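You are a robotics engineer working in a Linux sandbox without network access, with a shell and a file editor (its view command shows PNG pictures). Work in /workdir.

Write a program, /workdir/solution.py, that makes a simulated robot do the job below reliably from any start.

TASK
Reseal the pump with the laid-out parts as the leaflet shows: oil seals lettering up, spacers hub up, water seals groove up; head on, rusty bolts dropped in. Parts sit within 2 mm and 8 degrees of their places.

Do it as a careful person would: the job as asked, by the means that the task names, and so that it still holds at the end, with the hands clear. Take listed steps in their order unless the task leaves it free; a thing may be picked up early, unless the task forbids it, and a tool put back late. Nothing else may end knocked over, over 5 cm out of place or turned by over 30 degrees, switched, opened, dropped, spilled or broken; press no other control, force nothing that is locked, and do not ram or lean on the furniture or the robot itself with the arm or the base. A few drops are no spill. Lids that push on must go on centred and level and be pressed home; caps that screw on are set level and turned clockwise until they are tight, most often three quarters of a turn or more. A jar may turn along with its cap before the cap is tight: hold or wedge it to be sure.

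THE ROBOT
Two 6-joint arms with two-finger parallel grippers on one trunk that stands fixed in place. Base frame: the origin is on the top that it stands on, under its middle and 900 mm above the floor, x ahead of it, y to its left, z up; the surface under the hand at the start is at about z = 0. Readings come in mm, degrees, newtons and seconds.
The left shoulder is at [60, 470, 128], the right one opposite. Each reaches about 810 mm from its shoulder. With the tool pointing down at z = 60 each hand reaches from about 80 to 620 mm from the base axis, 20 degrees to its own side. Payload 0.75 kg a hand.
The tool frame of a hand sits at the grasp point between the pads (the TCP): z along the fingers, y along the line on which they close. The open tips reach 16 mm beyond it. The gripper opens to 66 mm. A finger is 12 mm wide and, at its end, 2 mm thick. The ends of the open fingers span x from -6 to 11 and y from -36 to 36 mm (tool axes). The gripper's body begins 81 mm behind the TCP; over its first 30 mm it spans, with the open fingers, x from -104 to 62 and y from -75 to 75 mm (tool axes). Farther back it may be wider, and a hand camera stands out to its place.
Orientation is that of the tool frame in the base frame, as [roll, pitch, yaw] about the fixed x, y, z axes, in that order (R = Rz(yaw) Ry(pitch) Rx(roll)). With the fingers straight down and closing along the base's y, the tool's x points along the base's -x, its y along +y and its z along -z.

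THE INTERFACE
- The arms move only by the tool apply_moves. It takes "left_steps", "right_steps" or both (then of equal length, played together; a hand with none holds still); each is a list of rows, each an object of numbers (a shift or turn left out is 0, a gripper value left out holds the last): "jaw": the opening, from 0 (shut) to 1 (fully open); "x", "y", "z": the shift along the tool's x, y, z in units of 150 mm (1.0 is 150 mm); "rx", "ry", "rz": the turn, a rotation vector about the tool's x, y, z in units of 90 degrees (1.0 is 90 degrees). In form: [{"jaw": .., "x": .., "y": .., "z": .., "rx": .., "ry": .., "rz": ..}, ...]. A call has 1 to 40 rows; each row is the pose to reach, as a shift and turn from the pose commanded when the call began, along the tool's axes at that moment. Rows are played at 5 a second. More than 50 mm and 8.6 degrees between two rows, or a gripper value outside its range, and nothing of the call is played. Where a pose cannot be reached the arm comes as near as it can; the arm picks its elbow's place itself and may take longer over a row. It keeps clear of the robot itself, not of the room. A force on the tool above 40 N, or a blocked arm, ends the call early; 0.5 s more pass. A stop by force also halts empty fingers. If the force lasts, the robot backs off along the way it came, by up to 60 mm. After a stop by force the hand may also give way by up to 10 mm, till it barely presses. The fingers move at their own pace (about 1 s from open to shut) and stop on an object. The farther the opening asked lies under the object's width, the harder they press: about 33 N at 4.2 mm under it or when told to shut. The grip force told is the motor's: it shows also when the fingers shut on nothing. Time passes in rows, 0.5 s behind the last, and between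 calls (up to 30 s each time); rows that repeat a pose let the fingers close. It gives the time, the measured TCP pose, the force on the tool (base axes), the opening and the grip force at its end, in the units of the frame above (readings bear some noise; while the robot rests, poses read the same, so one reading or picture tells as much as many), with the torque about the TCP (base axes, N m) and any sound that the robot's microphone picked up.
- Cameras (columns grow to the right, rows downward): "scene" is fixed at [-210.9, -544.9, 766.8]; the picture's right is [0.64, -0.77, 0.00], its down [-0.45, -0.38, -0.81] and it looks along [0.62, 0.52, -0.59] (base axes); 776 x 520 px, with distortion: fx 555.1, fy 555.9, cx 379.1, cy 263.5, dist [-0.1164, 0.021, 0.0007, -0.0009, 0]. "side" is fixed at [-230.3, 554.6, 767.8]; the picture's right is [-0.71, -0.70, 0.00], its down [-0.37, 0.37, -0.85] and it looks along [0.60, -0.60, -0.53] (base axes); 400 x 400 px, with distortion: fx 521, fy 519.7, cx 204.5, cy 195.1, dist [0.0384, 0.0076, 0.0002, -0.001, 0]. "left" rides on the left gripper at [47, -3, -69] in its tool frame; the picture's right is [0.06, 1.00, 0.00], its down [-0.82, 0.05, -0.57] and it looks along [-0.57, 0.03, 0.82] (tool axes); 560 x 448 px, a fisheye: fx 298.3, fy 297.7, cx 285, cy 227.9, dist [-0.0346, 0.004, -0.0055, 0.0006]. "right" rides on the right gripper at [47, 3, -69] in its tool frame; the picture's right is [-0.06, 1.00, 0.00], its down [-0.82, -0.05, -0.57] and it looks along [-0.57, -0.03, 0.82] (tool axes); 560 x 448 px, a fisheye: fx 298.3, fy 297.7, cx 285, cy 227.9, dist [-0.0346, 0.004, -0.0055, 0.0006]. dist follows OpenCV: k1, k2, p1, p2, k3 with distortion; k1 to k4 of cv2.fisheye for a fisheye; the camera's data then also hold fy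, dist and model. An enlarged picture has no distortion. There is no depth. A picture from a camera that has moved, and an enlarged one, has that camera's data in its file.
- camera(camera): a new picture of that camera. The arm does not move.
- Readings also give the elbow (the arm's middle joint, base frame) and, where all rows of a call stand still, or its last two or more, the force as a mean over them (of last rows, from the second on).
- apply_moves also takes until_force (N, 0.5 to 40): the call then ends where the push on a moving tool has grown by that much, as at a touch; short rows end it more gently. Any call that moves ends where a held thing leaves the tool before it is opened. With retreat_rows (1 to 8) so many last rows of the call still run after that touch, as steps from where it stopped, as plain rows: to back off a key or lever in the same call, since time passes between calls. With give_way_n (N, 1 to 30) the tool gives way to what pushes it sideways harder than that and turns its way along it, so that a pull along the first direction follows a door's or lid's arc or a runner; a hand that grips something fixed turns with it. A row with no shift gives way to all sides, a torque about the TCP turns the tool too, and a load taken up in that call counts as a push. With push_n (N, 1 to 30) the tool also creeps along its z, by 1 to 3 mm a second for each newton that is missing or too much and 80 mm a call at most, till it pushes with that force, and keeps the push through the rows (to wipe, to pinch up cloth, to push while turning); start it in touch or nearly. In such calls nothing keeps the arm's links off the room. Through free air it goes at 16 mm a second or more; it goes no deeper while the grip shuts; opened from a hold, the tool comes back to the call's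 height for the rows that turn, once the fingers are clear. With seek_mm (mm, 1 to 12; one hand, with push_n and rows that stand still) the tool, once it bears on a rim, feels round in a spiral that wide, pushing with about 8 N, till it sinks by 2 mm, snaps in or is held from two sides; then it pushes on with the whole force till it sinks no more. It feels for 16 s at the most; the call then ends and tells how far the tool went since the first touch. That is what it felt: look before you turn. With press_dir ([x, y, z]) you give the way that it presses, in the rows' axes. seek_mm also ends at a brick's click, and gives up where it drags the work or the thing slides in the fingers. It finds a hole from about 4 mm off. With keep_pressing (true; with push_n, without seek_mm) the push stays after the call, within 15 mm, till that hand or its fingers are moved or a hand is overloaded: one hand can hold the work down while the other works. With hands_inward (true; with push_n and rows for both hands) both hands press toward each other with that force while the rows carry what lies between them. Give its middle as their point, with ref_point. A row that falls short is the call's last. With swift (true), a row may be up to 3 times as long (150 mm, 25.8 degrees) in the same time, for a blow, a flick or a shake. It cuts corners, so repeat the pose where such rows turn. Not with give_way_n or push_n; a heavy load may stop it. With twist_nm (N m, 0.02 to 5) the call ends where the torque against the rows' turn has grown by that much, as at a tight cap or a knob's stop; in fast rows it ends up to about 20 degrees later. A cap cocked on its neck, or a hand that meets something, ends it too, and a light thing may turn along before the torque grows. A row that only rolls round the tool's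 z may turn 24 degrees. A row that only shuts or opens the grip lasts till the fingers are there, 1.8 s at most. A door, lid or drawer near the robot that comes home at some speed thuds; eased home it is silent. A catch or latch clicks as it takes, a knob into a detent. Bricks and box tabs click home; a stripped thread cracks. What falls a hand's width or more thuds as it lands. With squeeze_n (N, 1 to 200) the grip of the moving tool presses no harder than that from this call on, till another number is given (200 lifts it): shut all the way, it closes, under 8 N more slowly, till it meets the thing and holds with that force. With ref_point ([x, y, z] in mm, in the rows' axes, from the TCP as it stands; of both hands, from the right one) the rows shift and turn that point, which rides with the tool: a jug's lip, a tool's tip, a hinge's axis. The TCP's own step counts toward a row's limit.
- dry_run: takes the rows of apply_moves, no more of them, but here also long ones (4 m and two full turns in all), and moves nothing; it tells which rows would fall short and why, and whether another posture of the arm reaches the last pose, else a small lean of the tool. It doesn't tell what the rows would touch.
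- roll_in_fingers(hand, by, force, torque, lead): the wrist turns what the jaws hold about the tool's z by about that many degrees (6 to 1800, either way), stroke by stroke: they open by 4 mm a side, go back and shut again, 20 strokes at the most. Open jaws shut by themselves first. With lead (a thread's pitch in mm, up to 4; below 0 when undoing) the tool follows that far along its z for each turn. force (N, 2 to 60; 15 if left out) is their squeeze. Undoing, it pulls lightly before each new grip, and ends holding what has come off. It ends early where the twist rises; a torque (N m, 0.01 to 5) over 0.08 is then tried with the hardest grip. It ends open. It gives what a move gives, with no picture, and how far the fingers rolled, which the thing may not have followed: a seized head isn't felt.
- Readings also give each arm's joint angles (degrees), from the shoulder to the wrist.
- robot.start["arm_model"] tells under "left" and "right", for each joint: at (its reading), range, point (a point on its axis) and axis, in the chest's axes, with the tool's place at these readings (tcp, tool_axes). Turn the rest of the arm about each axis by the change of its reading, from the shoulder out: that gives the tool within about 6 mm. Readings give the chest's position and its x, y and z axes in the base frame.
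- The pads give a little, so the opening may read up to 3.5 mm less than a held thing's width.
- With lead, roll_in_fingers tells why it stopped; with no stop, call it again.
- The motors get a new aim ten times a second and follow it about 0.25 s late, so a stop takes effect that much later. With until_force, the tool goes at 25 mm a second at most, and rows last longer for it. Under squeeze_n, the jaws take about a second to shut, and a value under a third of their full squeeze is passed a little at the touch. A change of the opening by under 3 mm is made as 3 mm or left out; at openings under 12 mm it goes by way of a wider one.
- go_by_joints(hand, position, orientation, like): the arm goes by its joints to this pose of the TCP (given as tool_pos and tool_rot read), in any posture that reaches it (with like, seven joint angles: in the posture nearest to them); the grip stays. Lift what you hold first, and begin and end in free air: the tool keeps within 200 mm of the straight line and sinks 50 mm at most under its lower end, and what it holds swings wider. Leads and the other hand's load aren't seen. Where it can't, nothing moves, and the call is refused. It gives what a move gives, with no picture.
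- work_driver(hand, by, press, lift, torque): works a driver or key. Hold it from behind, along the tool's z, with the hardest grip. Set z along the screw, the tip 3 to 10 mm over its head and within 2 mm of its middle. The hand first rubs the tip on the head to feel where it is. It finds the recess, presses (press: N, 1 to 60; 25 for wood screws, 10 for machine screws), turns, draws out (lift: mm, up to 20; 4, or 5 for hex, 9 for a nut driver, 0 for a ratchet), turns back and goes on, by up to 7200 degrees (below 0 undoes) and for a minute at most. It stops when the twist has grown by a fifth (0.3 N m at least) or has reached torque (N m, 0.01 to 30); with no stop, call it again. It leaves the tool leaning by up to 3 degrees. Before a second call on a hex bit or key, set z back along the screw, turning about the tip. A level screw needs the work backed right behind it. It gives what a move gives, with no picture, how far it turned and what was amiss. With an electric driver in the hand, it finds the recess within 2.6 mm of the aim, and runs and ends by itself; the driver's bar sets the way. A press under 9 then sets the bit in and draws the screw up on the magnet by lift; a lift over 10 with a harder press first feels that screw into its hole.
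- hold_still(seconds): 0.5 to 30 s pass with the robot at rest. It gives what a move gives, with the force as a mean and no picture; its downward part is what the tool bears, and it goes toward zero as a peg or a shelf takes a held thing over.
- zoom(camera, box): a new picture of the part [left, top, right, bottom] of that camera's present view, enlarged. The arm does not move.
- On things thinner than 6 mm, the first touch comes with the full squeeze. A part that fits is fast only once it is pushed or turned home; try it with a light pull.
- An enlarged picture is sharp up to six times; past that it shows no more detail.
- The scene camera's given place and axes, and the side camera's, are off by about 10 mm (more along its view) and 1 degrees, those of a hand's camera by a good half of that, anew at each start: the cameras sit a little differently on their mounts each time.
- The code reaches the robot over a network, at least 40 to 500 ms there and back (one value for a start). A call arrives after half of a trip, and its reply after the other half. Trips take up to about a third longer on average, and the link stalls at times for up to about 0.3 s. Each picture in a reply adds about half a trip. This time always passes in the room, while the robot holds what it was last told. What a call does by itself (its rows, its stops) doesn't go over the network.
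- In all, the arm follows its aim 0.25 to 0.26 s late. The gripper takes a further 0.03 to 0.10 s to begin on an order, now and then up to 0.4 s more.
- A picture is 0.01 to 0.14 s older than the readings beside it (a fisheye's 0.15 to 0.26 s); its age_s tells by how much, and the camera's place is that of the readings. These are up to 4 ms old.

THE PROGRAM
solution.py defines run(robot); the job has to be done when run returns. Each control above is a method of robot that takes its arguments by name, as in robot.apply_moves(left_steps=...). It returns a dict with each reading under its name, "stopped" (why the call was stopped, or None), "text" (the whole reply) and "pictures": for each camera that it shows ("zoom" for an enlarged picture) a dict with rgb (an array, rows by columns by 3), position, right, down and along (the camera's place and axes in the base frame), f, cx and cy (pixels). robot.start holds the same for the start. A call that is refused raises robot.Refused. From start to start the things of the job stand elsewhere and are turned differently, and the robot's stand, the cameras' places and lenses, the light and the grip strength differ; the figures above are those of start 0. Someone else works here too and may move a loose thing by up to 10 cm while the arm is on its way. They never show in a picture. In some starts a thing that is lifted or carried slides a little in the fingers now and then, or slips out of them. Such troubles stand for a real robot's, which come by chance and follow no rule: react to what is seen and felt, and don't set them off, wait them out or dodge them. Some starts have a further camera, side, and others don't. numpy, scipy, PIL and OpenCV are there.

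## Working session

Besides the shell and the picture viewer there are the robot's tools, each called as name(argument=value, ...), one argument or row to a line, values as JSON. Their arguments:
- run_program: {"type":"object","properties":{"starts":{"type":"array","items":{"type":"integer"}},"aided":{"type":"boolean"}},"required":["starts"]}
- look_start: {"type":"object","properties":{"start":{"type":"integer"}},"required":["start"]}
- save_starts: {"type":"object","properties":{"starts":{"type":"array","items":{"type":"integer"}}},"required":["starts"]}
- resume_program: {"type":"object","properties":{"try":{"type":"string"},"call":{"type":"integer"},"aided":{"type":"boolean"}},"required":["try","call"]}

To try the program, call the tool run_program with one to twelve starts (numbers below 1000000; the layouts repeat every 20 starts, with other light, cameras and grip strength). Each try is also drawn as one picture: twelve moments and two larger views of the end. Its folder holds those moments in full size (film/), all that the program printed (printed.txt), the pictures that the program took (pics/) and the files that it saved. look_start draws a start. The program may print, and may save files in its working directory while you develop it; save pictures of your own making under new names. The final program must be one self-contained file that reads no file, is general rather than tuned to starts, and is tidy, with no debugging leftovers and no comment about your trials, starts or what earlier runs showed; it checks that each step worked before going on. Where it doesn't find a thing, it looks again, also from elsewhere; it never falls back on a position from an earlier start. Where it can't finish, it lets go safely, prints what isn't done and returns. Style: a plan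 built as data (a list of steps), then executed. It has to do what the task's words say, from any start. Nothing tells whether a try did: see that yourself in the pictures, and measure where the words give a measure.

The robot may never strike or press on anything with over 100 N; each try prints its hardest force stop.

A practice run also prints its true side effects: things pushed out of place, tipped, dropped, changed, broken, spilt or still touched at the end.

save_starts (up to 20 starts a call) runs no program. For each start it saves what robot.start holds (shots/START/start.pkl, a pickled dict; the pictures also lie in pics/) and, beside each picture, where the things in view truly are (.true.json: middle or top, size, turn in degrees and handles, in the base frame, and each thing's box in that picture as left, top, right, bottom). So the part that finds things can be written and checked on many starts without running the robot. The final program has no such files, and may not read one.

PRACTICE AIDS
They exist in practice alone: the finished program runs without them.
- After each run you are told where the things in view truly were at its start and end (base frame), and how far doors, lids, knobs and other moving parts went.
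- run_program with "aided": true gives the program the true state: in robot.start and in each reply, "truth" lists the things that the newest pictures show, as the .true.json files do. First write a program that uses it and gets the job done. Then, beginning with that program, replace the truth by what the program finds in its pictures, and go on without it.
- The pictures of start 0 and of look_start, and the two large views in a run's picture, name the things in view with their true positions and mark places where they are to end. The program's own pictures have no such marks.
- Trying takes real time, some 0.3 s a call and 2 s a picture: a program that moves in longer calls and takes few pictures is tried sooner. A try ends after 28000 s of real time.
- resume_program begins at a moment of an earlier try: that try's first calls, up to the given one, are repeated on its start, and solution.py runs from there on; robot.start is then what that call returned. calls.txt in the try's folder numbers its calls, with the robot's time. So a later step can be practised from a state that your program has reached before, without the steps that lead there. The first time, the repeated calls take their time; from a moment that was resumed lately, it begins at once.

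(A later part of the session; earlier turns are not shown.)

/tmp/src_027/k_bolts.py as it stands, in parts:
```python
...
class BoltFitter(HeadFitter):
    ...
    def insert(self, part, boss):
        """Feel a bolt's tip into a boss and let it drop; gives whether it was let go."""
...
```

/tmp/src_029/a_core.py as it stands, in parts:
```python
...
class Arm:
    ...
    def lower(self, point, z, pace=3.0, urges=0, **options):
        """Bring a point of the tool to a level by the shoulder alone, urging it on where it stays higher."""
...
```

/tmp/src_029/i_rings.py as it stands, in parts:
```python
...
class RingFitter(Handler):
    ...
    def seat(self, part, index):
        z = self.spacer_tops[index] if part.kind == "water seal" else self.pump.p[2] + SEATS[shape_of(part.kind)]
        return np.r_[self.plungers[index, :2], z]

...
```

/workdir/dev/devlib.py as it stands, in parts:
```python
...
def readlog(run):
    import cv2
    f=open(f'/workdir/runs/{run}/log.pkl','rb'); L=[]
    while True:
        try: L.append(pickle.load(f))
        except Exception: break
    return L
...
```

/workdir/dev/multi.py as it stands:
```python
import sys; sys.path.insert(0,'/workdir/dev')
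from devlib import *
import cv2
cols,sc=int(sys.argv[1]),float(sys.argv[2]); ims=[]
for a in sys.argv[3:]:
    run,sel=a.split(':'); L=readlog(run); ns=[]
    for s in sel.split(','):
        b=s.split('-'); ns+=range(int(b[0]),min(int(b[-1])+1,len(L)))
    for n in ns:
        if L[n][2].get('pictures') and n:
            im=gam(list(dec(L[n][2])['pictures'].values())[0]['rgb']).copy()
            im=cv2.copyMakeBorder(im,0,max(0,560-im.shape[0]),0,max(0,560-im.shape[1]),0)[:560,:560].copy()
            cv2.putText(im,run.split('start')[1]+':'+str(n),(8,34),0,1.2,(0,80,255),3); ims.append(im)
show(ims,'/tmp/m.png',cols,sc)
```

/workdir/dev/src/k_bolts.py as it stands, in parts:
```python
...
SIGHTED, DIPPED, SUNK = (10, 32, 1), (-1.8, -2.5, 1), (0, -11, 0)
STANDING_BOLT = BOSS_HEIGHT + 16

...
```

```bash
cd /workdir; cat > /tmp/seg.sh <<'E'
#!/bin/bash
# seg run from to [width]
awk -F'[][]' -v a=$2 -v b=$3 '$2>=a && $2<=b' /workdir/runs/$1/out.txt | sed -E 's/stopped in row [0-9]+ //; s/\(the readings.*//; s/; the comm.*//; s/ +/ /g; s/\[ /[/g' | cut -c1-${4:-150}
E
chmod +x /tmp/seg.sh; for k in 28 29 30 31 32 34 35 37 38 39 53 56; do grep -A3 -E "relocate .* spacer" runs/029_start$k/out.txt | grep -E "relocate .*spacer|down \[|flange|not held .*spacer|hold .*spacer" | grep -v "put down" | sed -E 's/ +/ /g; s/\[ /[/g' | awk -v k=$k '/relocate/{printf "\n%s %s z%s t%s s%s |",k,$1,$7,$(NF-1),$NF} /down/{printf " dz %s %s %s %s %s |",$5,$(NF-3),$(NF-2),$(NF-1),$NF} /flange/{printf " FLANGE %s |",$NF} /not held/{printf " NOT %s",$NF} /hold/{printf " hold z %s sw %s s %s jaw %s",$7,$(NF-3),$(NF-2),$NF}'; done | sed 's/\]//g' | cut -c1-170
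```

```text
28 [380 z-0.35 t0.02 s0.01 |
28 [426 z-2.85 t0.40 s0.79 | dz -2.96 left -40 -35 0 | FLANGE  | FLANGE 5.33 |
28 [443 z-3.34 t0.53 s0.79 | dz -3.32 left -40 -35 0 |
28 [471 z-1.11 t0.00 s0.00 |
28 [519 z-3.48 t0.48 s0.79 | dz -0.77 left -40 -40 0 | FLANGE 6.83 | FLANGE 7.59 |
28 [537 z-1.76 t0.65 s0.88 | dz 0. left -10 0 0 | hold z 19.93 sw 0.46 s 0.75 jaw 17.70 hold z 19.72 sw 0.23 s 0.75 jaw 17.70
28 [559 z-0.12 t0.36 s0.89 | dz -0.69 left -140 0 0 | hold z 19.76 sw 0.17 s 0.78 jaw 17.70 hold z 19.69 sw 0.13 s 0.78 jaw 17.70
28 [577 z-0.81 t0.19 s0.81 | dz -0.11 left -130 0 0 | hold z 19.72 sw 0.16 s 0.72 jaw 17.70 hold z 19.73 sw 0.36 s 0.75 jaw 17.70
29 [175 z1.56 t0.01 s0.87 | dz -0.95 right -40 0 0 | hold z 19.17 sw 0.43 s 0.76 jaw 17.90
29 [189 z1.36 t0.77 s0.85 | dz -3.37 left -160 0 0 | FLANGE 1.12 | FLANGE 2.03 |
29 [207 z1.52 t0.83 s0.85 | dz -0.96 left -160 0 0 | hold z 19.87 sw 0.63 s 0.76 jaw 17.90 hold z 19.74 sw 0.51 s 0.81 jaw 17.90
29 [225 z1.99 t0.18 s0.87 | dz 1. left -20 0 0 | hold z 20.84 sw 0.16 s 0.77 jaw 17.90 hold z 21.29 sw 0.40 s 0.76 jaw 17.90
29 [245 z-0.16 t0.23 s0.83 | dz 0.33 right -30 0 0 | hold z 19.33 sw 0.69 s 0.81 jaw 17.50
29 [260 z1.36 t0.67 s0.82 | dz -0.34 left -160 0 0 | hold z 20.03 sw 0.66 s 0.74 jaw 17.90 hold z 20.21 sw 0.58 s 0.76 jaw 17.90
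30 [170 z-0.2 t0.17 s0.87 | dz -2.86 left -50 -10 0 | FLANGE 3.07 | NOT 0.00
30 [184 z0.12 t0.32 s0.89 | dz -2.97 left -50 -10 0 | FLANGE 1.55 | FLANGE 4.33 |
30 [213 z0.15 t0.42 s0.79 | dz -1.19 left -130 -5 0 | hold z 20.19 sw 0.32 s 0.76 jaw 17.80 hold z 20.07 sw 0.38 s 0.79 jaw 17.80
30 [234 z0.72 t0.17 s0.85 | dz 0.32 right -40 0 0 | hold z 20.57 sw 0.15 s 0.77 jaw 17.60
30 [248 z-0. t0.38 s0.88 | dz 0.29 left -150 0 0 | hold z 19.95 sw 0.46 s 0.81 jaw 17.80 hold z 19.67 sw 0.18 s 0.77 jaw 17.80
31 [153 z0.27 t0.10 s0.85 | dz 0.83 right 20 -15 0 | hold z 20.28 sw 0.45 s 0.84 jaw 17.60
31 [169 z-1.98 t0.81 s0.89 | dz -0.59 left -160 0 0 | hold z 19.29 sw 0.50 s 0.79 jaw 17.60 hold z 19.09 sw 0.45 s 0.81 jaw 17.60
31 [191 z0.09 t0.21 s0.87 | dz 0.55 left -20 -10 0 | hold z 20.42 sw 0.54 s 0.78 jaw 17.90 hold z 20.23 sw 0.29 s 0.78 jaw 17.90
31 [211 z-0.01 t0.45 s0.83 | dz -4.97 left -50 -10 0 | FLANGE 1.37 | FLANGE 2.67 |
31 [235 z-0.04 t0.49 s0.90 | dz -0.55 left -50 -10 0 | hold z 20.18 sw 0.14 s 0.77 jaw 17.60 hold z 20.04 sw 0.07 s 0.82 jaw 17.60
32 [148 z2.88 t0.13 s0.85 | dz -0.17 right -30 0 0 | hold z 20.09 sw 0.55 s 0.78 jaw 17.80
32 [160 z2.49 t0.36 s0.89 | dz 0.26 left -160 0 0 | hold z 18.91 sw 0.14 s 0.80 jaw 17.80 hold z 18.81 sw 0.39 s 0.77 jaw 17.80
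32 [178 z3.47 t0.19 s0.87 | dz 0.33 left -10 0 0 | hold z 20.03 sw 0.29 s 0.81 jaw 17.80 hold z 19.94 sw 0.28 s 0.78 jaw 17.80
32 [197 z4.5 t0.26 s0.90 | dz -2.73 right -30 -5 0 | hold z 18.61 sw 0.26 s 0.75 jaw 17.80
32 [210 z2.43 t0.32 s0.88 | dz 0.19 left -160 0 0 | hold z 20.39 sw 0.55 s 0.80 jaw 17.40 hold z 20.17 sw 0.23 s 0.77 jaw 17.40
34 [145 z2.33 t0.34 s0.75 | dz -0.54 right 30 -40 0 | hold z 18.62 sw 0.33 s 0.82 jaw 17.90
34 [159 z2.29 t0.21 s0.82 | dz 0.56 left -130 0 0 | hold z 20.35 sw 0.73 s 0.71 jaw 17.60 hold z 20.22 sw 0.46 s 0.74 jaw 17.60
34 [177 z2.1 t0.23 s0.80 | dz -0.81 left -130 0 0 | hold z 19.64 sw 0.20 s 0.79 jaw 17.60 hold z 20.4 sw 0.24 s 0.78 jaw 17.60
34 [198 z1.97 t0.18 s0.84 | dz -0.19 right 10 -20 0 | NOT 0.00
34 [210 z2.37 t0.40 s0.87 | dz 0.37 right 10 -20 0 | hold z 21.28 sw 0.37 s 0.81 jaw 17.60
34 [222 z2.01 t0.38 s0.85 | dz -2.63 left -140 0 0 | FLANGE 1.67 | FLANGE 2.57 |
35 [150 z-0.03 t0.40 s0.86 | dz -1.29 left -30 0 0 | hold z 19.36 sw 0.38 s 0.76 jaw 17.60 hold z 19.12 sw 0.50 s 0.78 jaw 17.60
35 [169 z1.21 t1.27 s0.43 |
35 [213 z0.61 t1.25 s0.38 |
35 [257 z0.57 t0.96 s0.44 |
35 [301 z1.19 t1.06 s0.44 |
35 [305 z0.03 t0.66 s0.44 |
35 [349 z0.96 t0.77 s0.41 |
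35 [393 z0.73 t1.22 s0.44 |
35 [437 z0.12 t0.64 s0.42 |
37 [202 z1.21 t0.24 s0.82 | dz -0.13 left -130 0 0 | hold z 19.91 sw 0.23 s 0.77 jaw 17.70 hold z 19.65 sw 0.11 s 0.79 jaw 17.70
37 [223 z1.18 t0.53 s0.86 | dz 0.14 left -20 0 0 | hold z 20.59 sw 0.29 s 0.78 jaw 17.70 hold z 21.06 sw 1.38 s 0.83 jaw 17.70
37 [309 z2.91 t0.49 s0.88 | dz 0.77 left -130 -10 0 | hold z 20.47 sw 0.39 s 0.79 jaw 17.60 hold z 20.23 sw 0.12 s 0.82 jaw 17.60
38 [202 z3.07 t0.18 s0.87 | dz -0.72 left -50 0 0 | hold z 19.78 sw 0.29 s 0.81 jaw 17.60 hold z 19.62 sw 0.30 s 0.82 jaw 17.60
38 [222 z2.33 t0.35 s0.84 | dz -0.04 right -30 0 0 | hold z 19.53 sw 0.03 s 0.82 jaw 17.90
38 [234 z1.51 t0.87 s0.87 | dz -3.47 left -160 0 0 | FLANGE 1.01 | FLANGE 3.76 |
38 [250 z1.51 t0.89 s0.87 | dz -0.92 left -160 0 0 | hold z 19.31 sw 0.17 s 0.79 jaw 17.90 hold z 19.01 sw 0.22 s 0.80 jaw 17.90
38 [280 z2.58 t0.69 s0.81 | dz 0.19 left -140 0 0 | hold z 19.69 sw 0.41 s 0.81 jaw 17.60 hold z 20.02 sw 0.57 s 0.80 jaw 17.60
38 [320 z3.04 t0.28 s0.84 | dz -3.77 right -50 0 0 | FLANGE 0.76 | FLANGE 1.43 |
38 [341 z2.82 t0.35 s0.83 | dz -4.26 right -50 0 0 | FLANGE 0.85 | FLANGE 1.96 |
38 [360 z2.92 t0.43 s0.82 | dz -3.23 right -50 0 0 | FLANGE 0.95 | FLANGE 1.56 |
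38 [381 z3.01 t0.33 s0.84 | dz -2.43 right -50 0 0 | FLANGE 0.56 | FLANGE 0.96 |
38 [403 z2.95 t0.30 s0.83 | dz -3.55 right -50 0 0 | FLANGE 0.98 | FLANGE 1.55 |
38 [425 z3.16 t0.00 s0.00 |
38 [470 z2.93 t0.20 s0.83 | dz -1.43 right -50 0 0 | hold z 20.25 sw 0.28 s 0.75 jaw 17.60
38 [485 z1.8 t0.92 s0.85 | dz -4.26 left -160 0 0 | FLANGE 0.32 | FLANGE 3.47 |
39 [146 z3.25 t0.18 s0.88 | dz -0.02 left -30 -5 0 | hold z 20.57 sw 0.59 s 0.74 jaw 17.20 hold z 20.48 sw 0.53 s 0.80 jaw 17.20
39 [165 z1.93 t0.71 s0.53 | dz -0.38 left -40 -10 0 | FLANGE 4.31 | NOT 0.00
39 [178 z4.02 t0.84 s0.23 |
39 [222 z3.32 t2.34 s0.85 | dz -2.36 left -90 -5 0 | hold z 19.6 sw 2.32 s 0.80 jaw 17.60 hold z 19.46 sw 0.29 s 0.78 jaw 17.60
39 [243 z3.21 t0.32 s0.83 | dz -2.01 left -60 -25 0 | NOT 0.00
39 [256 z2.56 t0.69 s0.17 |
39 [300 z3.38 t0.24 s0.78 | dz -1.64 left -70 -30 0 | hold z 20.38 sw 0.07 s 0.80 jaw 17.60
39 [315 z3.09 t0.33 s0.89 | dz -1.26 left -140 0 0 | hold z 19.18 sw 0.53 s 0.80 jaw 17.60 hold z 19. sw 0.74 s 0.80 jaw 17.60
53 [150 z-1.53 t0.27 s0.80 | dz -0.6 left -130 0 0 | FLANGE 2.57 | hold z 20.06 sw 0.10 s 0.76 jaw 17.80
53 [171 z1.34 t5.87 s0.83 | dz 0.76 left -70 0 0 | hold z 19.73 sw 3.15 s 0.80 jaw 17.70 hold z 19.65 sw 0.35 s 0.78 jaw 17.60
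53 [191 z-0.82 t0.28 s0.90 | dz -0.11 right -30 0 0 | hold z 19.95 sw 0.09 s 0.80 jaw 17.80
53 [204 z0.63 t0.07 s0.88 | dz -3.41 left -170 0 0 | FLANGE 1.08 | hold z 19.67 sw 0.23 s 0.78 jaw 17.50
56 [156 z2.01 t0.30 s0.83 | dz -1.31 right -40 0 0 | hold z 19.44 sw 0.52 s 0.72 jaw 17.70
56 [170 z2.79 t0.15 s0.90 | dz 0.14 left -160 0 0 | hold z 20.06 sw 0.28 s 0.76 jaw 17.70 hold z 19.69 sw 0.39 s 0.74 jaw 17.70
56 [190 z1.65 t0.41 s0.88 | dz -0.18 left -40 0 0 | NOT 0.00
56 [201 z1.93 t0.18 s0.89 | dz -0.3 left -130 0 0 | hold z 19.46 sw 0.17 s 0.76 jaw 17.70 hold z 19.7 sw 0.37 s 0.79 jaw 17.70
56 [219 z3.26 t6.29 s0.85 | dz -0.17 right 20 0 0 | hold z 20.05 sw 1.01 s 0.78 jaw 17.70
56 [233 z2.07 t0.22 s0.84 | dz 0.42 left -160 0 0 | hold z 20.1 sw 0.32 s 0.79 jaw 17.30 hold z 19.84 sw 0.45 s 0.77 jaw 17.30
```

```bash
cd /workdir; /tmp/seg.sh 029_start37 221 312; /tmp/seg.sh 029_start34 195 206;  /tmp/seg.sh 029_start56 188 197; cat > dev/calls.py <<'E'
import sys; sys.path.insert(0,'/workdir/dev')
from devlib import *
run,a,b=sys.argv[1],int(sys.argv[2]),int(sys.argv[3]); L=readlog(run)
for n in range(a,b+1):
    name,k,r=L[n]; h='right' if 'right_steps' in k or k.get('hand')=='right' or k.get('camera')=='right' else 'left'
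    rows=k.get(h+'_steps',[])
    if h+'_tool_pos' in r: print(n,name[:5],h[0],len(rows),'jaw>',rows and rows[-1].get('jaw') is not None and round(rows[-1]['jaw']*66,1),'w',r[h+'_gripper_width'],'gf',r[h+'_gripper_force'],r[h+'_tool_pos'],r[h+'_ft_force'],(r.get('stopped') or '')[:60], [l for l in r['text'].split('\n') if 'sound' in l.lower() or 'heard' in l.lower()])
    else: print(n,name)
E
python dev/calls.py 029_start34 200 206; python dev/calls.py 029_start56 191 197;  python dev/calls.py 029_start39 246 252
```

```text
[221] RESULT scuffed spacer 0 [-0.19 -0.82 -0.56] tilt 0.46 -28 0.89
[221] === STEP clean spacer on plunger 2 t 524 real 935 cpu 38
[223] relocate clean spacer [342.73 126.58 1.18] [0.73 -0.42 1.18] 0.53 0.86
[225] down [1.68 -0.7 0.14] left -20 0 0
[228] hold clean spacer [5.21 0.54 20.59] [0.32 0.04 -0.44] 0.29 0.78 jaw 17.70
[230] hold clean spacer [4.93 0.52 21.06] [-0.29 -0.02 0.47] 1.38 0.83 jaw 17.70
[230] plunger 1 [0.17 -0.36 20.48] 0.73
[235] hold clean spacer [4.86 0.17 20.04] [-0.07 -0.35 -1.02] 4.00 0.78 jaw 17.70
[235] hooked [2.17 0.72 -7.88] [1.63 0.73 -6.78] 3.88 [5.90 -2.00 11.10]
[236] seat [3.14 -0.91 8.51] [-0.10 1.00 23.50]
[240] RESULT clean spacer 1 [0.45 0.31 7.8 ] tilt 32.89 -26 0.72
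[245] not held clean spacer 3.00
[250] RESULT clean spacer 1 [-0.85 1.72 10.09] tilt 26.80 22 0.44
[252] RESULT clean spacer 1 [-0.59 1.95 10.99] tilt 20.17 34 0.43
[254] RESULT clean spacer 1 [1.32 -0.8 9.11] tilt 31.92 66 0.50
[264] not held clean spacer 3.20
[269] RESULT clean spacer 1 [-0.6 3.06 11.43] tilt 34.05 16 0.40
[271] RESULT clean spacer 1 [-0.6 0.54 12.52] tilt 28.20 43 0.34
[273] RESULT clean spacer 1 [2.62 1. 12.23] tilt 21.41 64 0.50
[277] not held clean spacer 0.00
[282] RESULT clean spacer 1 [-0.72 1.6 11.19] tilt 32.18 -1 0.42
[284] RESULT clean spacer 1 [-0.37 0.44 5.4 ] tilt 3.40 26 0.31
[286] RESULT clean spacer 1 [1.55 1.53 11.02] tilt 25.91 0 0.50
[293] not held clean spacer 0.90
[298] RESULT clean spacer 1 [-0.27 1.81 10.23] tilt 31.80 -7 0.46
[302] not held clean spacer 0.00
[307] RESULT clean spacer 1 [-0.56 -0.07 -0.23] tilt 0.23 18 0.83
[307] === STEP clean spacer on plunger 3 t 713 real 1211 cpu 54
[309] relocate clean spacer [210.1 -68.66 2.91] [0.1 -1.66 2.91] 0.49 0.88
[195] RESULT clean spacer 1 [0.12 -0.29 -0.85] tilt 0.45 -165 0.82
[195] === STEP clean spacer on plunger 3 t 409 real 731 cpu 32
[198] relocate clean spacer [530.97 -104.75 1.97] [-0.03 0.25 1.97] 0.18 0.84
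[202] down [0.24 0.11 -0.19] right 10 -20 0
[204] STOPPED (right hand): the held thing left the tool
[205] not held clean spacer 0.00
[188] RESULT scuffed spacer 0 [-0.73 -0.33 -0.42] tilt 0.32 -31 0.82
[188] === STEP clean spacer on plunger 2 t 370 real 695 cpu 33
[190] relocate clean spacer [421.99 74.01 1.65] [0.99 -1.99 1.65] 0.41 0.88
[193] down [1.08 -1.01 -0.18] left -40 0 0
[195] STOPPED (left hand): the held thing left the tool
[196] not held clean spacer 0.00
200 apply r 4 jaw> False w 27.7 gf 0.1 [533.7, -95.3, 34.4] [-8.3, -6.2, 2.0]  []
201 apply r 4 jaw> False w 27.7 gf 0.0 [534.1, -95.7, 34.3] [4.2, 3.9, 2.1]  []
202 apply r 5 jaw> False w 27.7 gf 0.0 [532.9, -97.4, 24.5] [0.8, 0.7, 4.0]  []
203 apply r 2 jaw> 0.0 w 17.6 gf 14.4 [532.3, -97.6, 23.9] [-10.7, -10.3, 3.2]  []
204 apply r 7 jaw> False w 0.0 gf 16.7 [531.6, -96.6, 41.3] [9.5, 8.9, 0.3] stopped in row 7 (right hand): the held thing left the tool; []
205 go_by r 0 jaw> [] w 0.0 gf 17.2 [531.7, -96.5, 41.3] [-2.6, -4.7, -2.4]  []
206 apply r 4 jaw> False w 0.0 gf 16.2 [531.4, -97.2, 28.9] [0.7, 0.4, 5.0]  []
191 apply l 3 jaw> 27.5 w 27.5 gf 0.1 [426.1, 58.6, 32.2] [-12.9, 14.6, -0.8]  []
192 apply l 5 jaw> False w 27.5 gf 0.1 [425.8, 59.3, 25.0] [-3.9, 2.3, 3.1]  []
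193 apply l 2 jaw> False w 27.5 gf 0.1 [425.6, 59.5, 22.4] [-6.6, 5.7, 1.7]  []
194 apply l 2 jaw> 0.0 w 17.7 gf 13.2 [425.4, 59.8, 21.4] [1.5, -1.9, 5.3]  []
195 apply l 5 jaw> False w 0.0 gf 17.6 [425.7, 59.9, 42.3] [-0.3, -0.2, -0.4] stopped in row 5 (left hand): the held thing left the tool;  []
196 go_by l 0 jaw> [] w 0.0 gf 17.2 [425.8, 59.8, 42.3] [3.8, -4.6, 0.5]  []
197 apply l 4 jaw> False w 0.0 gf 17.3 [425.7, 60.5, 27.8] [2.1, -2.3, 5.3]  []
246 apply l 4 jaw> False w 28.0 gf 0.1 [481.0, 16.2, 29.5] [-6.3, 6.2, -0.5]  []
247 apply l 5 jaw> False w 28.0 gf 0.0 [480.4, 18.1, 22.3] [-3.3, 3.6, 3.7]  []
248 apply l 2 jaw> False w 28.0 gf 0.1 [480.1, 18.7, 17.6] [-11.2, 11.2, 1.4]  []
249 apply l 2 jaw> 0.0 w 17.6 gf 16.5 [479.1, 18.5, 17.4] [-14.2, 14.3, 1.1]  []
250 apply l 5 jaw> False w 0.0 gf 25.6 [479.4, 19.8, 32.8] [-5.4, 5.0, -1.3] stopped in row 4 (left hand): the held thing left the tool;  []
251 go_by l 0 jaw> [] w 0.0 gf 25.9 [479.7, 20.3, 32.6] [-1.1, 1.4, -1.6]  []
252 apply l 3 jaw> False w 0.0 gf 26.0 [479.7, 19.4, 23.8] [1.7, -3.2, 4.6]  []
```

```bash
cd /workdir; /tmp/seg.sh 029_start28 100 128; /tmp/seg.sh 029_start38 82 100;  python dev/multi.py 4 0.6 029_start37:230,235,240,250 029_start28:110-124 029_start35:169 029_start39:165,178 && echo ok
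```

```text
[100] relocate oil seal [389.61 45.41 -1.02] [-1.49 -2.18 -0.06] 0.46 0.98
[104] down [-0.14 -0.08 0.68] left -140 0 0
[107] hold oil seal [2.59 0.78 16.4 ] [-0.45 0.28 -0.46] 3.91 0.72 jaw 19.40
[109] hold oil seal [2.52 0.76 16.43] [-0.07 -0.02 0.03] 0.33 0.73 jaw 19.40
[109] plunger 1 [0.11 -0.47 21.38] 0.94
[115] hold oil seal [2.78 0.78 16.72] [0.26 0.02 0.29] 5.65 0.92 jaw 19.40
[115] hooked [1.29 -0.27 -7.44] [1.24 0.04 -7.72] 5.76 [-0.20 -0.90 5.40]
[116] seat [2.11 -0.52 0.47] [1.80 -2.60 11.50]
[120] RESULT oil seal 1 [0.91 -0.65 0.46] tilt 1.19 146 0.18
[122] RESULT oil seal 1 [-0.04 2.51 17.29] tilt 30.88 -176 0.31
[124] RESULT oil seal 1 [1.11 0.46 2.21] tilt 0.63 -167 0.26
[124] LOST the oil seal is not on its plunger
[82] RESULT oil seal 0 [0.41 0.65 -1.39] tilt 2.59 -87 0.85
[82] === STEP oil seal on plunger 2 t 181 real 372 cpu 24
[84] relocate oil seal [452.6 -2.42 1.37] [-3.84 -6.66 0.2 ] 5.17 0.48
[89] down [1.35 -0.83 4.99] left -100 -40 0
[91] not held oil seal 0.00
[97] relocate oil seal [458.86 -10.89 0.98] [6.26 -8.46 -0.39] 16.14 0.29
[97] LOST the oil seal is not where it lay
ok
```

View /tmp/m.png

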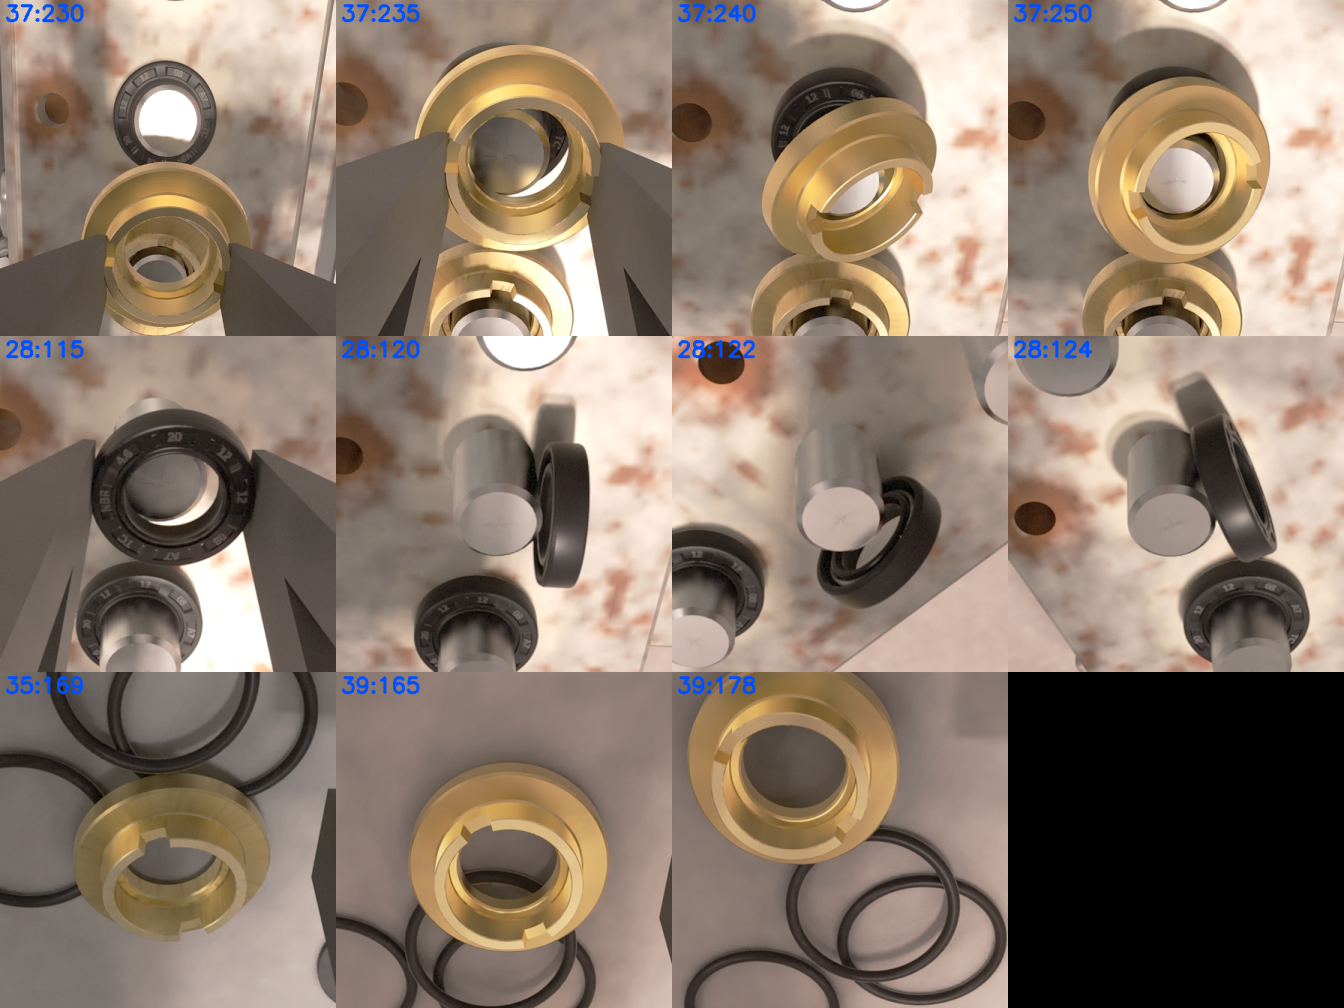

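```bash
cd /workdir; cat > /tmp/h.py <<'E'
import re,glob,numpy as np,collections
num=lambda s:[float(x) for x in re.findall(r'-?\d+\.?\d*',s)]
rows=[]
for f in sorted(glob.glob('/workdir/runs/02[79]_*/out.txt')):
    L=open(f).read().split('\n'); pl=None; kind=None
    for i,l in enumerate(L):
        if '] plunger ' in l: pl=num(l)
        if '] hold ' in l: kind='S' if 'spacer' in l else 'O'; hz=num(l)[3]
        if '] hooked' in l:
            v=num(l); nxt=L[i+1]; seat=num(nxt) if '] seat' in nxt else None
            res=num(L[i+2]) if seat and 'RESULT' in L[i+2] else None
            rows.append((f.split('/')[3][-2:],int(v[0]),kind,int(pl[1]),pl[4],v[1:4],v[4:7],v[7],seat and seat[1:4],res and res[5],hz))
st=collections.defaultdict(lambda:[0,0,0])
for r in rows:
    ok=r[8] is not None and r[8][2]<3 and r[9] is not None and r[9]<8 and np.hypot(*r[8][:2])<2
    st[r[2],r[3]][0 if ok else 1 if r[8] is None else 2]+=1
    if not ok: print(r[0],r[1],r[2],r[3],'top',r[4],'felt',r[5],'seen',r[6],'tilt',r[7],'seat',r[8],r[9],'holdz',r[10])
print(dict(st))
ok=[r for r in rows if r[8] is not None and r[8][2]<3]
print('felt ok',np.mean([r[5] for r in ok],0),np.std([r[5] for r in ok],0),'seen',np.mean([r[6] for r in ok],0),np.std([r[6] for r in ok],0), np.percentile([np.hypot(*r[6][:2]) for r in ok],[50,90,97,100]))
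E
python /tmp/h.py
```

```text
21 90 O 0 top 17.0 felt [-0.13, -0.13, -7.12] seen [-0.3, 0.09, -7.21] tilt 5.05 seat [-0.22, -0.06, 4.71] 4.7 holdz 15.28
21 108 O 0 top 18.86 felt [-0.43, 0.34, -7.45] seen [-0.52, 0.65, -7.83] tilt 4.76 seat [-0.25, 0.64, 3.19] 6.99 holdz 14.5
21 177 O 2 top 20.42 felt [-0.13, -0.63, -6.76] seen [-0.22, -0.22, -6.88] tilt 4.85 seat [-0.1, -0.35, 4.27] 5.08 holdz 16.18
21 197 O 2 top 24.6 felt [0.01, -1.24, -6.75] seen [0.04, -0.69, -5.79] tilt 6.89 seat [0.07, -1.26, 8.59] 4.94 holdz 16.08
21 215 O 2 top 24.31 felt [-0.35, -0.83, -6.5] seen [-0.25, -0.11, -6.29] tilt 6.6 seat [-0.21, -0.37, 3.56] 3.3 holdz 13.61
21 235 O 2 top 17.97 felt [0.17, -0.83, -4.56] seen [0.3, -0.58, -4.32] tilt 1.84 seat [-0.16, -2.15, 8.14] 20.67 holdz 17.92
22 136 O 0 top 22.9 felt [-0.06, -0.28, -8.23] seen [0.07, 0.06, -8.59] tilt 4.36 seat [0.52, 0.07, 4.24] 4.1 holdz 15.33
22 156 O 0 top 22.95 felt [0.1, -0.25, -8.96] seen [-0.21, -0.16, -9.11] tilt 4.57 seat [0.26, -0.03, 3.77] 4.7 holdz 14.44
24 80 O 0 top 15.12 felt [0.03, -0.85, -7.72] seen [-0.28, -0.52, -7.63] tilt 4.93 seat [-0.01, -0.45, 3.19] 3.38 holdz 17.3
25 78 O 0 top 14.47 felt [0.54, -0.45, -6.55] seen [0.19, -0.18, -6.5] tilt 4.98 seat [0.19, -0.41, 3.84] 3.94 holdz 17.23
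27 114 O 1 top 21.5 felt [0.16, 0.05, -8.15] seen [0.22, 0.01, -8.45] tilt 4.87 seat [0.04, 0.22, 3.44] 3.14 holdz 15.81
27 185 S 0 top 13.42 felt [-0.16, 0.36, -1.73] seen [-0.02, 0.41, -1.87] tilt 0.44 seat None None holdz 19.9
27 374 S 2 top 17.04 felt [0.39, 0.11, -7.86] seen [0.88, -1.47, -8.11] tilt 11.26 seat [1.22, -1.63, 0.93] 0.76 holdz 20.95
28 115 O 1 top 21.38 felt [1.29, -0.27, -7.44] seen [1.24, 0.04, -7.72] tilt 5.76 seat [2.11, -0.52, 0.47] 1.19 holdz 16.72
28 203 O 1 top 14.3 felt [8.07, 0.1, 3.11] seen [8.02, -1.27, 0.7] tilt 3.56 seat None None holdz 18.44
28 211 O 1 top 14.05 felt [1.93, 1.77, -3.4] seen [1.99, 2.3, -1.52] tilt 4.6 seat None None holdz 15.31
28 219 O 1 top 14.0 felt [0.14, -0.91, -5.92] seen [-0.05, -1.0, -5.66] tilt 0.3 seat [0.06, -1.02, 5.44] 3.67 holdz 14.89
37 235 S 1 top 20.48 felt [2.17, 0.72, -7.88] seen [1.63, 0.73, -6.78] tilt 3.88 seat [3.14, -0.91, 8.51] 32.89 holdz 20.04
38 157 O 1 top 21.7 felt [1.45, 1.46, -6.74] seen [1.18, 2.51, -6.16] tilt 3.07 seat [2.78, 0.12, 2.34] 27.86 holdz 18.81
38 263 S 1 top 16.98 felt [3.4, 3.51, 0.04] seen [3.18, 3.75, -0.02] tilt 0.81 seat None None holdz 18.93
38 271 S 1 top 13.64 felt [6.22, -2.85, 3.87] seen [6.37, -0.23, 6.44] tilt 14.64 seat None None holdz 16.16
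38 292 S 1 top 14.5 felt [-0.43, -0.36, -7.26] seen [-0.45, -0.23, -6.99] tilt 0.88 seat [-0.42, -0.29, -0.35] 10.25 holdz 19.8
{('O', 0): [20, 0, 6], ('O', 1): [18, 2, 4], ('O', 2): [18, 0, 4], ('S', 0): [22, 1, 0], ('S', 1): [24, 2, 2], ('S', 2): [16, 0, 1]}
felt ok [-0.0442623  -0.38754098 -8.01106557] [0.36372147 0.39904047 0.95067776] seen [-0.05360656 -0.35204918 -8.15680328] [0.3589467  0.41747472 1.01062573] [0.51512014 0.89685589 1.20810371 2.77353565]
```

```bash
cd /workdir; /tmp/seg.sh 029_start29 391 470 170 | grep -v stock; grep -o "\[head [^]]*\]" runs/029_start29/out.txt; python dev/calls.py 029_start29 412 422; /tmp/seg.sh 029_start56 382 470 170 | grep -v stock; grep -o "\[head [^]]*\]" runs/029_start56/out.txt;  python dev/calls.py 029_start56 414 424
```

```text
[391] RESULT water seal 2 [-0.28 0.51 -0.66] tilt 0.59 145 0.88
[391] CHECKPOINT w
[391] === STEP head on the pump t 729 real 1276 cpu 48
[393] head [563.79 54.07 2.75] [-0.71 -0.43 2.75] -81.13 0.99 35.00 [1.00 0.00 1.00 1.00 1.00 0.97 1.00]
[393] RESULT head [172.17 -151.33 -81.9 ] [0.03 -0.19 -80.36]
[393] hop left 26 -36 100 [48.17 52.59 49.03 -36.33 61. 76.11]
[399] took head left 27.00 [-0.67 -0.38 -1.24]
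[400] lifted 30.02 [48.3 52.79 42.81 -35.01 65.66 71.65] [-21.20 23.50 -12.20] 25.10
[402] swung [152.97 28.2 45.26] [84.41 52.03 42.15 -17.63 124.49 156.54] [1.60 -8.80 -8.00] 25.10
[403] set down 2.21 [84.37 53.56 46.78 -16.42 118.21 158.78] [1.40 -25.40 6.80]
[408] head [155.66 25.85 1.13] [2.45 -1.1 -1.62] -20.50 0.98 48.00 [1.00 1.00 1.00 1.00 1.00 0.99 0.95]
[408] RESULT head [-235.53 -185. -83.57] [-0.02 -0.03 -19.73]
[415] took head left 25.50 [-0.42 0.56 1.52]
[416] lifted [0.19 -1.66 30.17] [74.48 18.47 94.98 8.05 59.96 -44.13] [1.30 -4.60 -21.90] 25.50
[417] STOPPED (left hand): the held thing left the tool
[422] LOST the head is not in the fingers
[464] spacers []
[466] head [199.28 78.62 0.4 ] [-1.22 -19.88 -0.99] 27.26 0.25 5.38 [0.39 0.17 0.33 0.00 0.24 0.27 0.27]
[468] head [196.35 85.16 2.55] [-4.15 -13.34 1.17] -157.00 0.28 1.28 [0.03 0.78 0.39 0.00 0.32 0.18 0.32]
[468] LOST the head is not where it stood
[head [564.5  54.5  24. ]
[head [564.5  54.5  24. ]
[head [200.5   98.5   25.38]
[head [196.5  106.5   25.38]
[head [200.5  100.5   25.38]
412 apply l 4 jaw> False w 44.1 gf 0.0 [157.3, 30.5, 50.0] [0.5, 4.6, 3.8]  []
413 apply l 2 jaw> False w 44.1 gf 0.2 [157.0, 31.1, 47.4] [-2.1, 12.1, 0.6]  []
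414 apply l 2 jaw> False w 44.1 gf 0.0 [157.1, 31.3, 47.5] [0.0, -0.3, -0.6]  []
415 apply l 2 jaw> 0.0 w 25.5 gf 33.0 [157.2, 31.1, 47.7] [-0.4, 0.7, 0.3]  []
416 apply l 7 jaw> False w 25.5 gf 33.4 [157.2, 29.7, 77.8] [1.3, -4.6, -21.9]  []
417 apply l 19 jaw> False w 0.0 gf 22.4 [252.7, 99.7, 139.5] [-1.3, 1.8, -1.0] stopped in row 9 (left hand): the held thing left the tool;  []
418 go_by l 0 jaw> [] w 0.0 gf 23.0 [254.0, 97.2, 146.4] [1.0, -0.8, -6.9]  []
419 apply l 11 jaw> False w 0.0 gf 22.9 [316.7, 210.6, 182.7] [9.2, -7.5, 3.2]  []
420 apply l 2 jaw> False w 0.0 gf 22.9 [316.9, 210.5, 182.7] [3.7, -3.9, 2.3]  []
421 apply l 2 jaw> 44.0 w 43.7 gf 0.0 [316.9, 210.5, 182.7] [0.2, -0.9, 0.0]  []
422 apply l 6 jaw> False w 43.7 gf 0.1 [316.6, 210.7, 216.9] [0.6, -1.6, -6.9]  []
[382] RESULT water seal 2 [-0.07 0.09 -0.65] tilt 0.26 -142 0.86
[382] CHECKPOINT w
[382] === STEP head on the pump t 696 real 1252 cpu 44
[385] head [565.68 -32.67 2.28] [-0.82 0.83 2.28] -99.41 0.96 11.35 [1.00 1.00 0.00 0.00 0.00 0.96 0.92]
[387] head [565.16 -33.04 2.37] [-1.34 0.46 2.37] -99.37 0.96 12.23 [1.00 1.00 0.00 0.00 0.00 0.94 0.93]
[387] RESULT head [176.73 -250.64 -80.9 ] [0.01 -0.29 -100.28]
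[387] hop right 26 44 -40 [48.87 58.85 36.6 -34.04 66.48 80.84]
[395] took head right 29.90 [4.24 -2.44 2.58]
[396] STOPPED (right hand): the force on the tool passed its limit at 40 N 
[397] lifted 7.88 [48.79 56.72 40.22 -34.04 64.34 81.41] [14.70 17.10 -12.20] 25.20
[398] lifted 31.62 [48.8 57.04 35.08 -32.44 67.61 78.65] [-18.60 -22.70 -11.10] 25.20
[401] swung [147.86 116.83 40.9 ] [92.85 56.26 34.99 -36.92 92.48 111.53] [0.80 -21.90 -14.50] 25.20
[402] set down 7.13 [93.38 57.05 40.06 -38.31 87.29 114.81] [-2.70 17.30 4.20]
[403] set down 6.99 [93.45 57.12 40.32 -39.22 86.34 114.68] [-3.50 14.30 4.70]
[404] set down 7.34 [93.44 57.14 40.46 -39.76 85.89 114.56] [-1.70 -13.90 2.30]
[405] set down 8.05 [93.42 57.18 40.56 -40.46 85.42 114.57] [-1.60 -6.50 2.00]
[410] head [153.22 124.01 1.6 ] [1.47 -2.58 -0.67] -95.64 1.00 48.00 [1.00 1.00 1.00 1.00 1.00 1.00 1.00]
[410] RESULT head [-233.3 -87.73 -82.3 ] [-0.04 -0.14 -96.51]
[419] took head left 25.50 [-0.58 0.37 0.24]
[420] lifted [0.44 -2.43 32.28] [73.01 6.69 110.28 6.21 61.39 -116.25] [0.70 -2.90 -21.00] 18.00
[424] LOST the head is not in the fingers
[466] spacers []
[468] head [128.4 249.72 1.08] [3.9 -12.78 0.2 ] 137.30 0.33 5.58 [0.00 0.23 0.24 0.00 0.11 0.38 0.56]
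[470] head [136.51 259.92 -0. ] [12.01 -2.58 -0.89] 143.29 0.28 12.25 [0.39 0.00 0.71 0.00 0.00 0.19 0.35]
[470] LOST the head is not where it stood
[head [566.5 -33.5  24. ]
[head [124.5  262.5   24.88]
[head [124.5  262.5   24.88]
[head [124.5  262.5   24.88]
414 apply l 6 jaw> False w 43.9 gf 0.1 [148.5, 113.5, 61.2] [1.6, -1.8, 4.0]  []
415 apply l 4 jaw> False w 43.9 gf 0.0 [150.1, 114.1, 60.1] [0.2, 1.3, 3.6]  []
416 apply l 4 jaw> False w 43.9 gf 0.0 [150.0, 113.8, 53.4] [0.0, 1.3, 4.5]  []
417 apply l 2 jaw> False w 43.9 gf 0.0 [149.7, 114.6, 51.5] [-0.2, 1.4, 2.9]  []
418 apply l 2 jaw> False w 43.9 gf 0.2 [149.2, 114.2, 51.6] [1.6, -5.7, -1.0]  []
419 apply l 2 jaw> 0.0 w 25.5 gf 22.7 [148.9, 114.5, 51.6] [-1.1, 1.4, -0.5]  []
420 apply l 7 jaw> False w 18.0 gf 21.9 [149.1, 112.7, 84.0] [0.7, -2.9, -21.0]  []
421 apply l 23 jaw> False w 18.0 gf 22.3 [314.9, 200.6, 176.0] [2.3, -3.0, -19.5]  []
422 apply l 2 jaw> False w 18.0 gf 22.6 [313.7, 201.5, 174.6] [1.4, -1.4, -4.4]  []
423 apply l 2 jaw> 44.0 w 43.9 gf 0.1 [313.8, 201.4, 174.6] [2.2, -1.3, -1.7]  []
424 apply l 6 jaw> False w 43.9 gf 0.1 [313.2, 201.8, 209.6] [1.1, -0.6, -6.7]  []
```

```bash
cd /workdir; python dev/multi.py 3 0.7 029_start29:408,466,468 029_start56:410,468,470 && echo ok; for k in 28 29 30 31 32 34 37 38 39 53 56; do python - <<E
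import sys,re; sys.path.insert(0,'/workdir/dev')
from devlib import *
L=readlog('029_start$k'); o=open('runs/029_start$k/out.txt').read()
s=''
for m in re.finditer(r'\[(\d+)\] took head (\w+) ([\d.]+) \[([^]]*)\]',o):
    n=int(m[1]); h=m[2]; r=L[n][2]; r2=L[n+1][2]; r3=L[n+2][2]
    s+=' | %d %s %.1f/%.0fN dz %s -> %.1f/%.0f %.1f'%(n,h[0],r[h+'_gripper_width'],r[h+'_gripper_force'],m[4].split()[2],r2[h+'_gripper_width'],r2[h+'_gripper_force'],r3.get(h+'_gripper_width',0))
print($k,s[:330])
E
done
```

```text
ok
28  | 905 l 25.5/25N dz 1.22 -> 25.5/25 25.5 | 922 l 25.5/25N dz 0.52 -> 25.5/25 25.5 | 947 l 27.5/25N dz -2.69 -> 25.5/25 25.5 | 978 l 26.5/25N dz -1.49 -> 25.5/25 25.2 | 1008 l 27.2/25N dz 1.3 -> 25.5/25 25.2 | 1042 l 26.9/25N dz 1.02 -> 25.5/25 25.5 | 1070 l 25.5/25N dz 0.49 -> 25.5/25 25.5 | 1100 l 25.5/25N dz -0.33 -> 25.5/25 
29  | 399 l 27.0/33N dz -1.24 -> 25.1/33 25.1 | 415 l 25.5/33N dz 1.52 -> 25.5/33 0.0
30  | 410 r 25.3/33N dz -0.52 -> 25.3/33 25.3 | 432 l 25.3/33N dz 0.5 -> 25.3/33 25.3 | 697 l 25.3/33N dz 0.49 -> 25.3/33 25.3 | 724 l 25.3/33N dz 1.65 -> 25.3/33 25.3 | 749 l 25.3/34N dz 0.51 -> 25.3/33 25.3 | 775 l 25.3/33N dz 1.36 -> 25.3/33 25.3 | 803 l 25.5/33N dz -0.61 -> 25.3/33 25.3 | 829 l 25.3/33N dz 1.74 -> 25.3/33 25.3 
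31  | 353 r 29.6/33N dz 1.07 -> 25.4/33 25.4 | 374 l 26.5/33N dz -1.01 -> 25.0/33 25.0 | 389 l 25.4/33N dz 0.22 -> 25.4/32 25.4 | 645 l 25.4/33N dz 0.31 -> 25.4/33 25.4 | 671 l 25.4/33N dz 1.5 -> 25.4/33 25.4
32  | 337 l 25.2/33N dz 0.56 -> 25.2/33 25.2 | 354 l 25.5/33N dz -0.44 -> 25.5/33 25.5 | 894 l 25.5/32N dz -0.51 -> 25.5/33 25.5 | 916 l 25.5/33N dz -0.2 -> 25.5/33 25.5
34  | 349 l 26.9/22N dz 3.43 -> 25.4/21 25.4 | 368 l 25.4/20N dz 0.82 -> 25.4/21 25.4 | 721 l 25.7/22N dz 2.93 -> 25.7/21 25.7 | 747 l 26.1/21N dz 4.57 -> 25.7/21 25.4 | 771 l 25.7/21N dz 4.14 -> 25.7/21 25.7 | 796 l 25.4/21N dz 2.69 -> 25.4/21 25.4 | 819 l 25.4/21N dz 3.26 -> 25.4/20 25.4 | 842 l 25.7/21N dz 4.02 -> 25.4/21 25.4 |
37  | 460 l 25.6/33N dz 0.63 -> 25.4/33 25.4 | 481 l 25.4/33N dz 0.73 -> 25.4/32 25.4
38  | 732 l 25.4/32N dz 0.07 -> 25.4/33 25.4 | 748 l 25.4/33N dz -0.02 -> 25.4/33 25.4 | 778 l 25.4/33N dz -1.08 -> 25.4/33 25.4 | 805 l 25.4/33N dz 1.23 -> 25.4/34 25.4
39  | 524 l 25.2/33N dz 0.97 -> 25.2/33 25.2 | 538 l 25.2/32N dz 0.51 -> 25.2/34 25.2 | 759 l 25.2/33N dz 0.92 -> 25.2/33 25.2
53  | 369 l 26.7/33N dz -3.54 -> 25.0/33 25.0 | 393 l 25.4/33N dz -0.34 -> 25.4/34 25.4 | 408 l 25.4/33N dz 0.23 -> 25.4/33 25.4 | 623 l 25.4/33N dz 0.69 -> 25.4/33 25.4
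56  | 395 r 29.9/22N dz 2.58 -> 25.2/22 25.2 | 419 l 25.5/23N dz 0.24 -> 18.0/22 18.0
```

View /tmp/m.png

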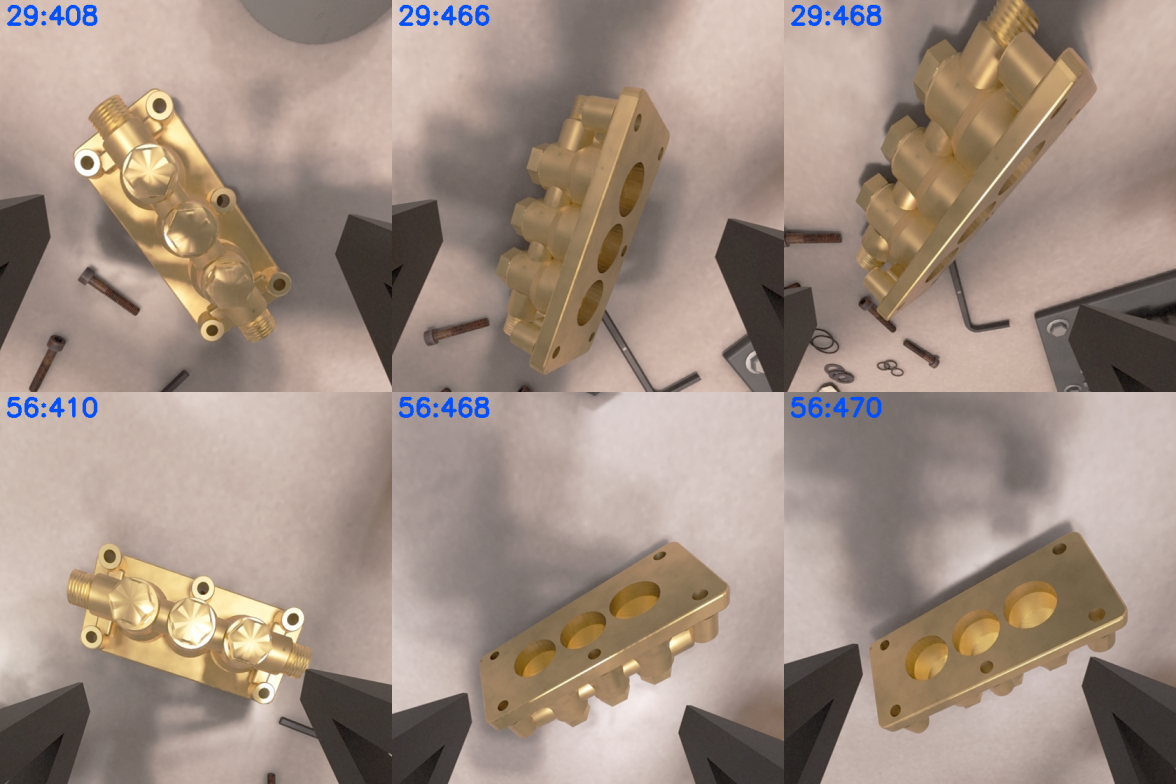

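```bash
cd /workdir; for k in 30 31 32 34 39 53; do echo "-- $k"; grep -E "RESULT head" runs/029_start$k/out.txt | tail -1;  grep -E "RESULT bolt" runs/029_start$k/out.txt | awk '{printf "%s:%s ", $4,$5}'; echo; grep -E "STANDING" runs/029_start$k/out.txt | sed -E 's/\[[0-9] ([0-9]+|None)[.0-9]*\]/\1/g; s/STANDING//' | tr '\n' ' '; echo; done; python dev/calls.py 029_start30 722 730
```

```text
-- 30
[453] RESULT head [-1.07 -1.49 -0.92] [ 0.01  0.04 -0.79]
0:9.57 1:10.79 2:10.95 3:11.31 4:11.02 
[687]  [7 9 10 11 11] [715]  [0 8 0 11 11] [742]  [0 9 0 11 11] [767]  [0 8 0 13 11] [793]  [0 9 0 11 11] [821]  [0 8 0 13 11] [847]  [0 8 0 11 11] [873]  [0 8 0 11 11] [899]  [0 8 0 10 11] [926]  [0 8 0 12 11] [950]  [0 8 0 11 11] [976]  [0 8 0 13 11] 
-- 31
[410] RESULT head [ 0.42 -0.26 -0.73] [-0.03 -0.06 -0.4 ]
0:11.12 1:11.00 2:7.79 3:0.00 4:8.54 
[630]  [10 11 7 0 0] [662]  [0 0 7 0 0] [688]  [0 0 0 0 0] 
-- 32
[370] RESULT head [ 0.98 -0.41  0.13] [ 0.03 -0.01 -0.11]
0:10.75 1:10.27 2:10.05 4:9.45 
[888]  [11 9 9 9] [910]  [0 0 0 9] [932]  [0 0 0 0] 
-- 34
[387] RESULT head [ 0.97 -1.46 -0.69] [ 0.   -0.04 -0.78]
1:8.84 2:10.28 3:0.00 4:9.92 
[713]  [8 10 None 9] [737]  [9 10 0 9] [763]  [5 9 None 8] [787]  [9 10 None 9] [812]  [7 9 None 9] [835]  [9 9 None 9] [858]  [5 9 7 9] [881]  [9 10 None 9] [904]  [6 8 8 9] [927]  [9 9 9 9] [953]  [6 9 None 9] [976]  [10 9 None 9] 
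-- 39
[556] RESULT head [-0.59 -0.12 -0.53] [-0.02 -0.07 -0.07]
0:9.57 1:9.52 2:0.00 3:0.00 4:10.43 
[753]  [9 9 0 0 10] [777]  [0 0 0 0 0] 
-- 53
[425] RESULT head [ 0.37 -0.28 -0.27] [-0.04 -0.    0.27]
0:8.81 1:8.44 2:10.77 3:10.63 4:10.08 
[617]  [7 8 10 10 10] [641]  [0 0 0 0 0] 
722 apply l 3 jaw> False w 44.4 gf 0.1 [387.0, 123.8, 131.5] [-8.4, 9.2, -2.6]  []
723 apply l 2 jaw> False w 44.4 gf 0.2 [386.5, 123.2, 131.6] [7.0, -6.8, 2.5]  []
724 apply l 2 jaw> 0.0 w 25.3 gf 33.3 [387.6, 123.5, 131.4] [7.5, -6.7, 1.3]  []
725 apply l 40 jaw> False w 25.3 gf 32.6 [387.7, 123.4, 131.3] [8.1, -5.1, 1.3]  []
726 apply l 40 jaw> False w 25.3 gf 33.0 [387.5, 124.2, 131.2] [3.4, -1.5, 4.6]  []
727 apply l 2 jaw> False w 25.3 gf 32.6 [387.5, 124.2, 131.2] [3.2, -1.4, 3.8]  []
728 apply l 2 jaw> False w 25.3 gf 33.0 [387.5, 124.2, 131.2] [9.0, -7.4, 3.1]  []
729 apply l 2 jaw> 38.0 w 38.4 gf 0.0 [387.0, 123.9, 131.2] [6.9, -6.2, 3.3]  []
730 apply l 5 jaw> False w 38.4 gf 0.1 [384.1, 124.2, 159.6] [1.1, -2.0, -6.5]  []
```

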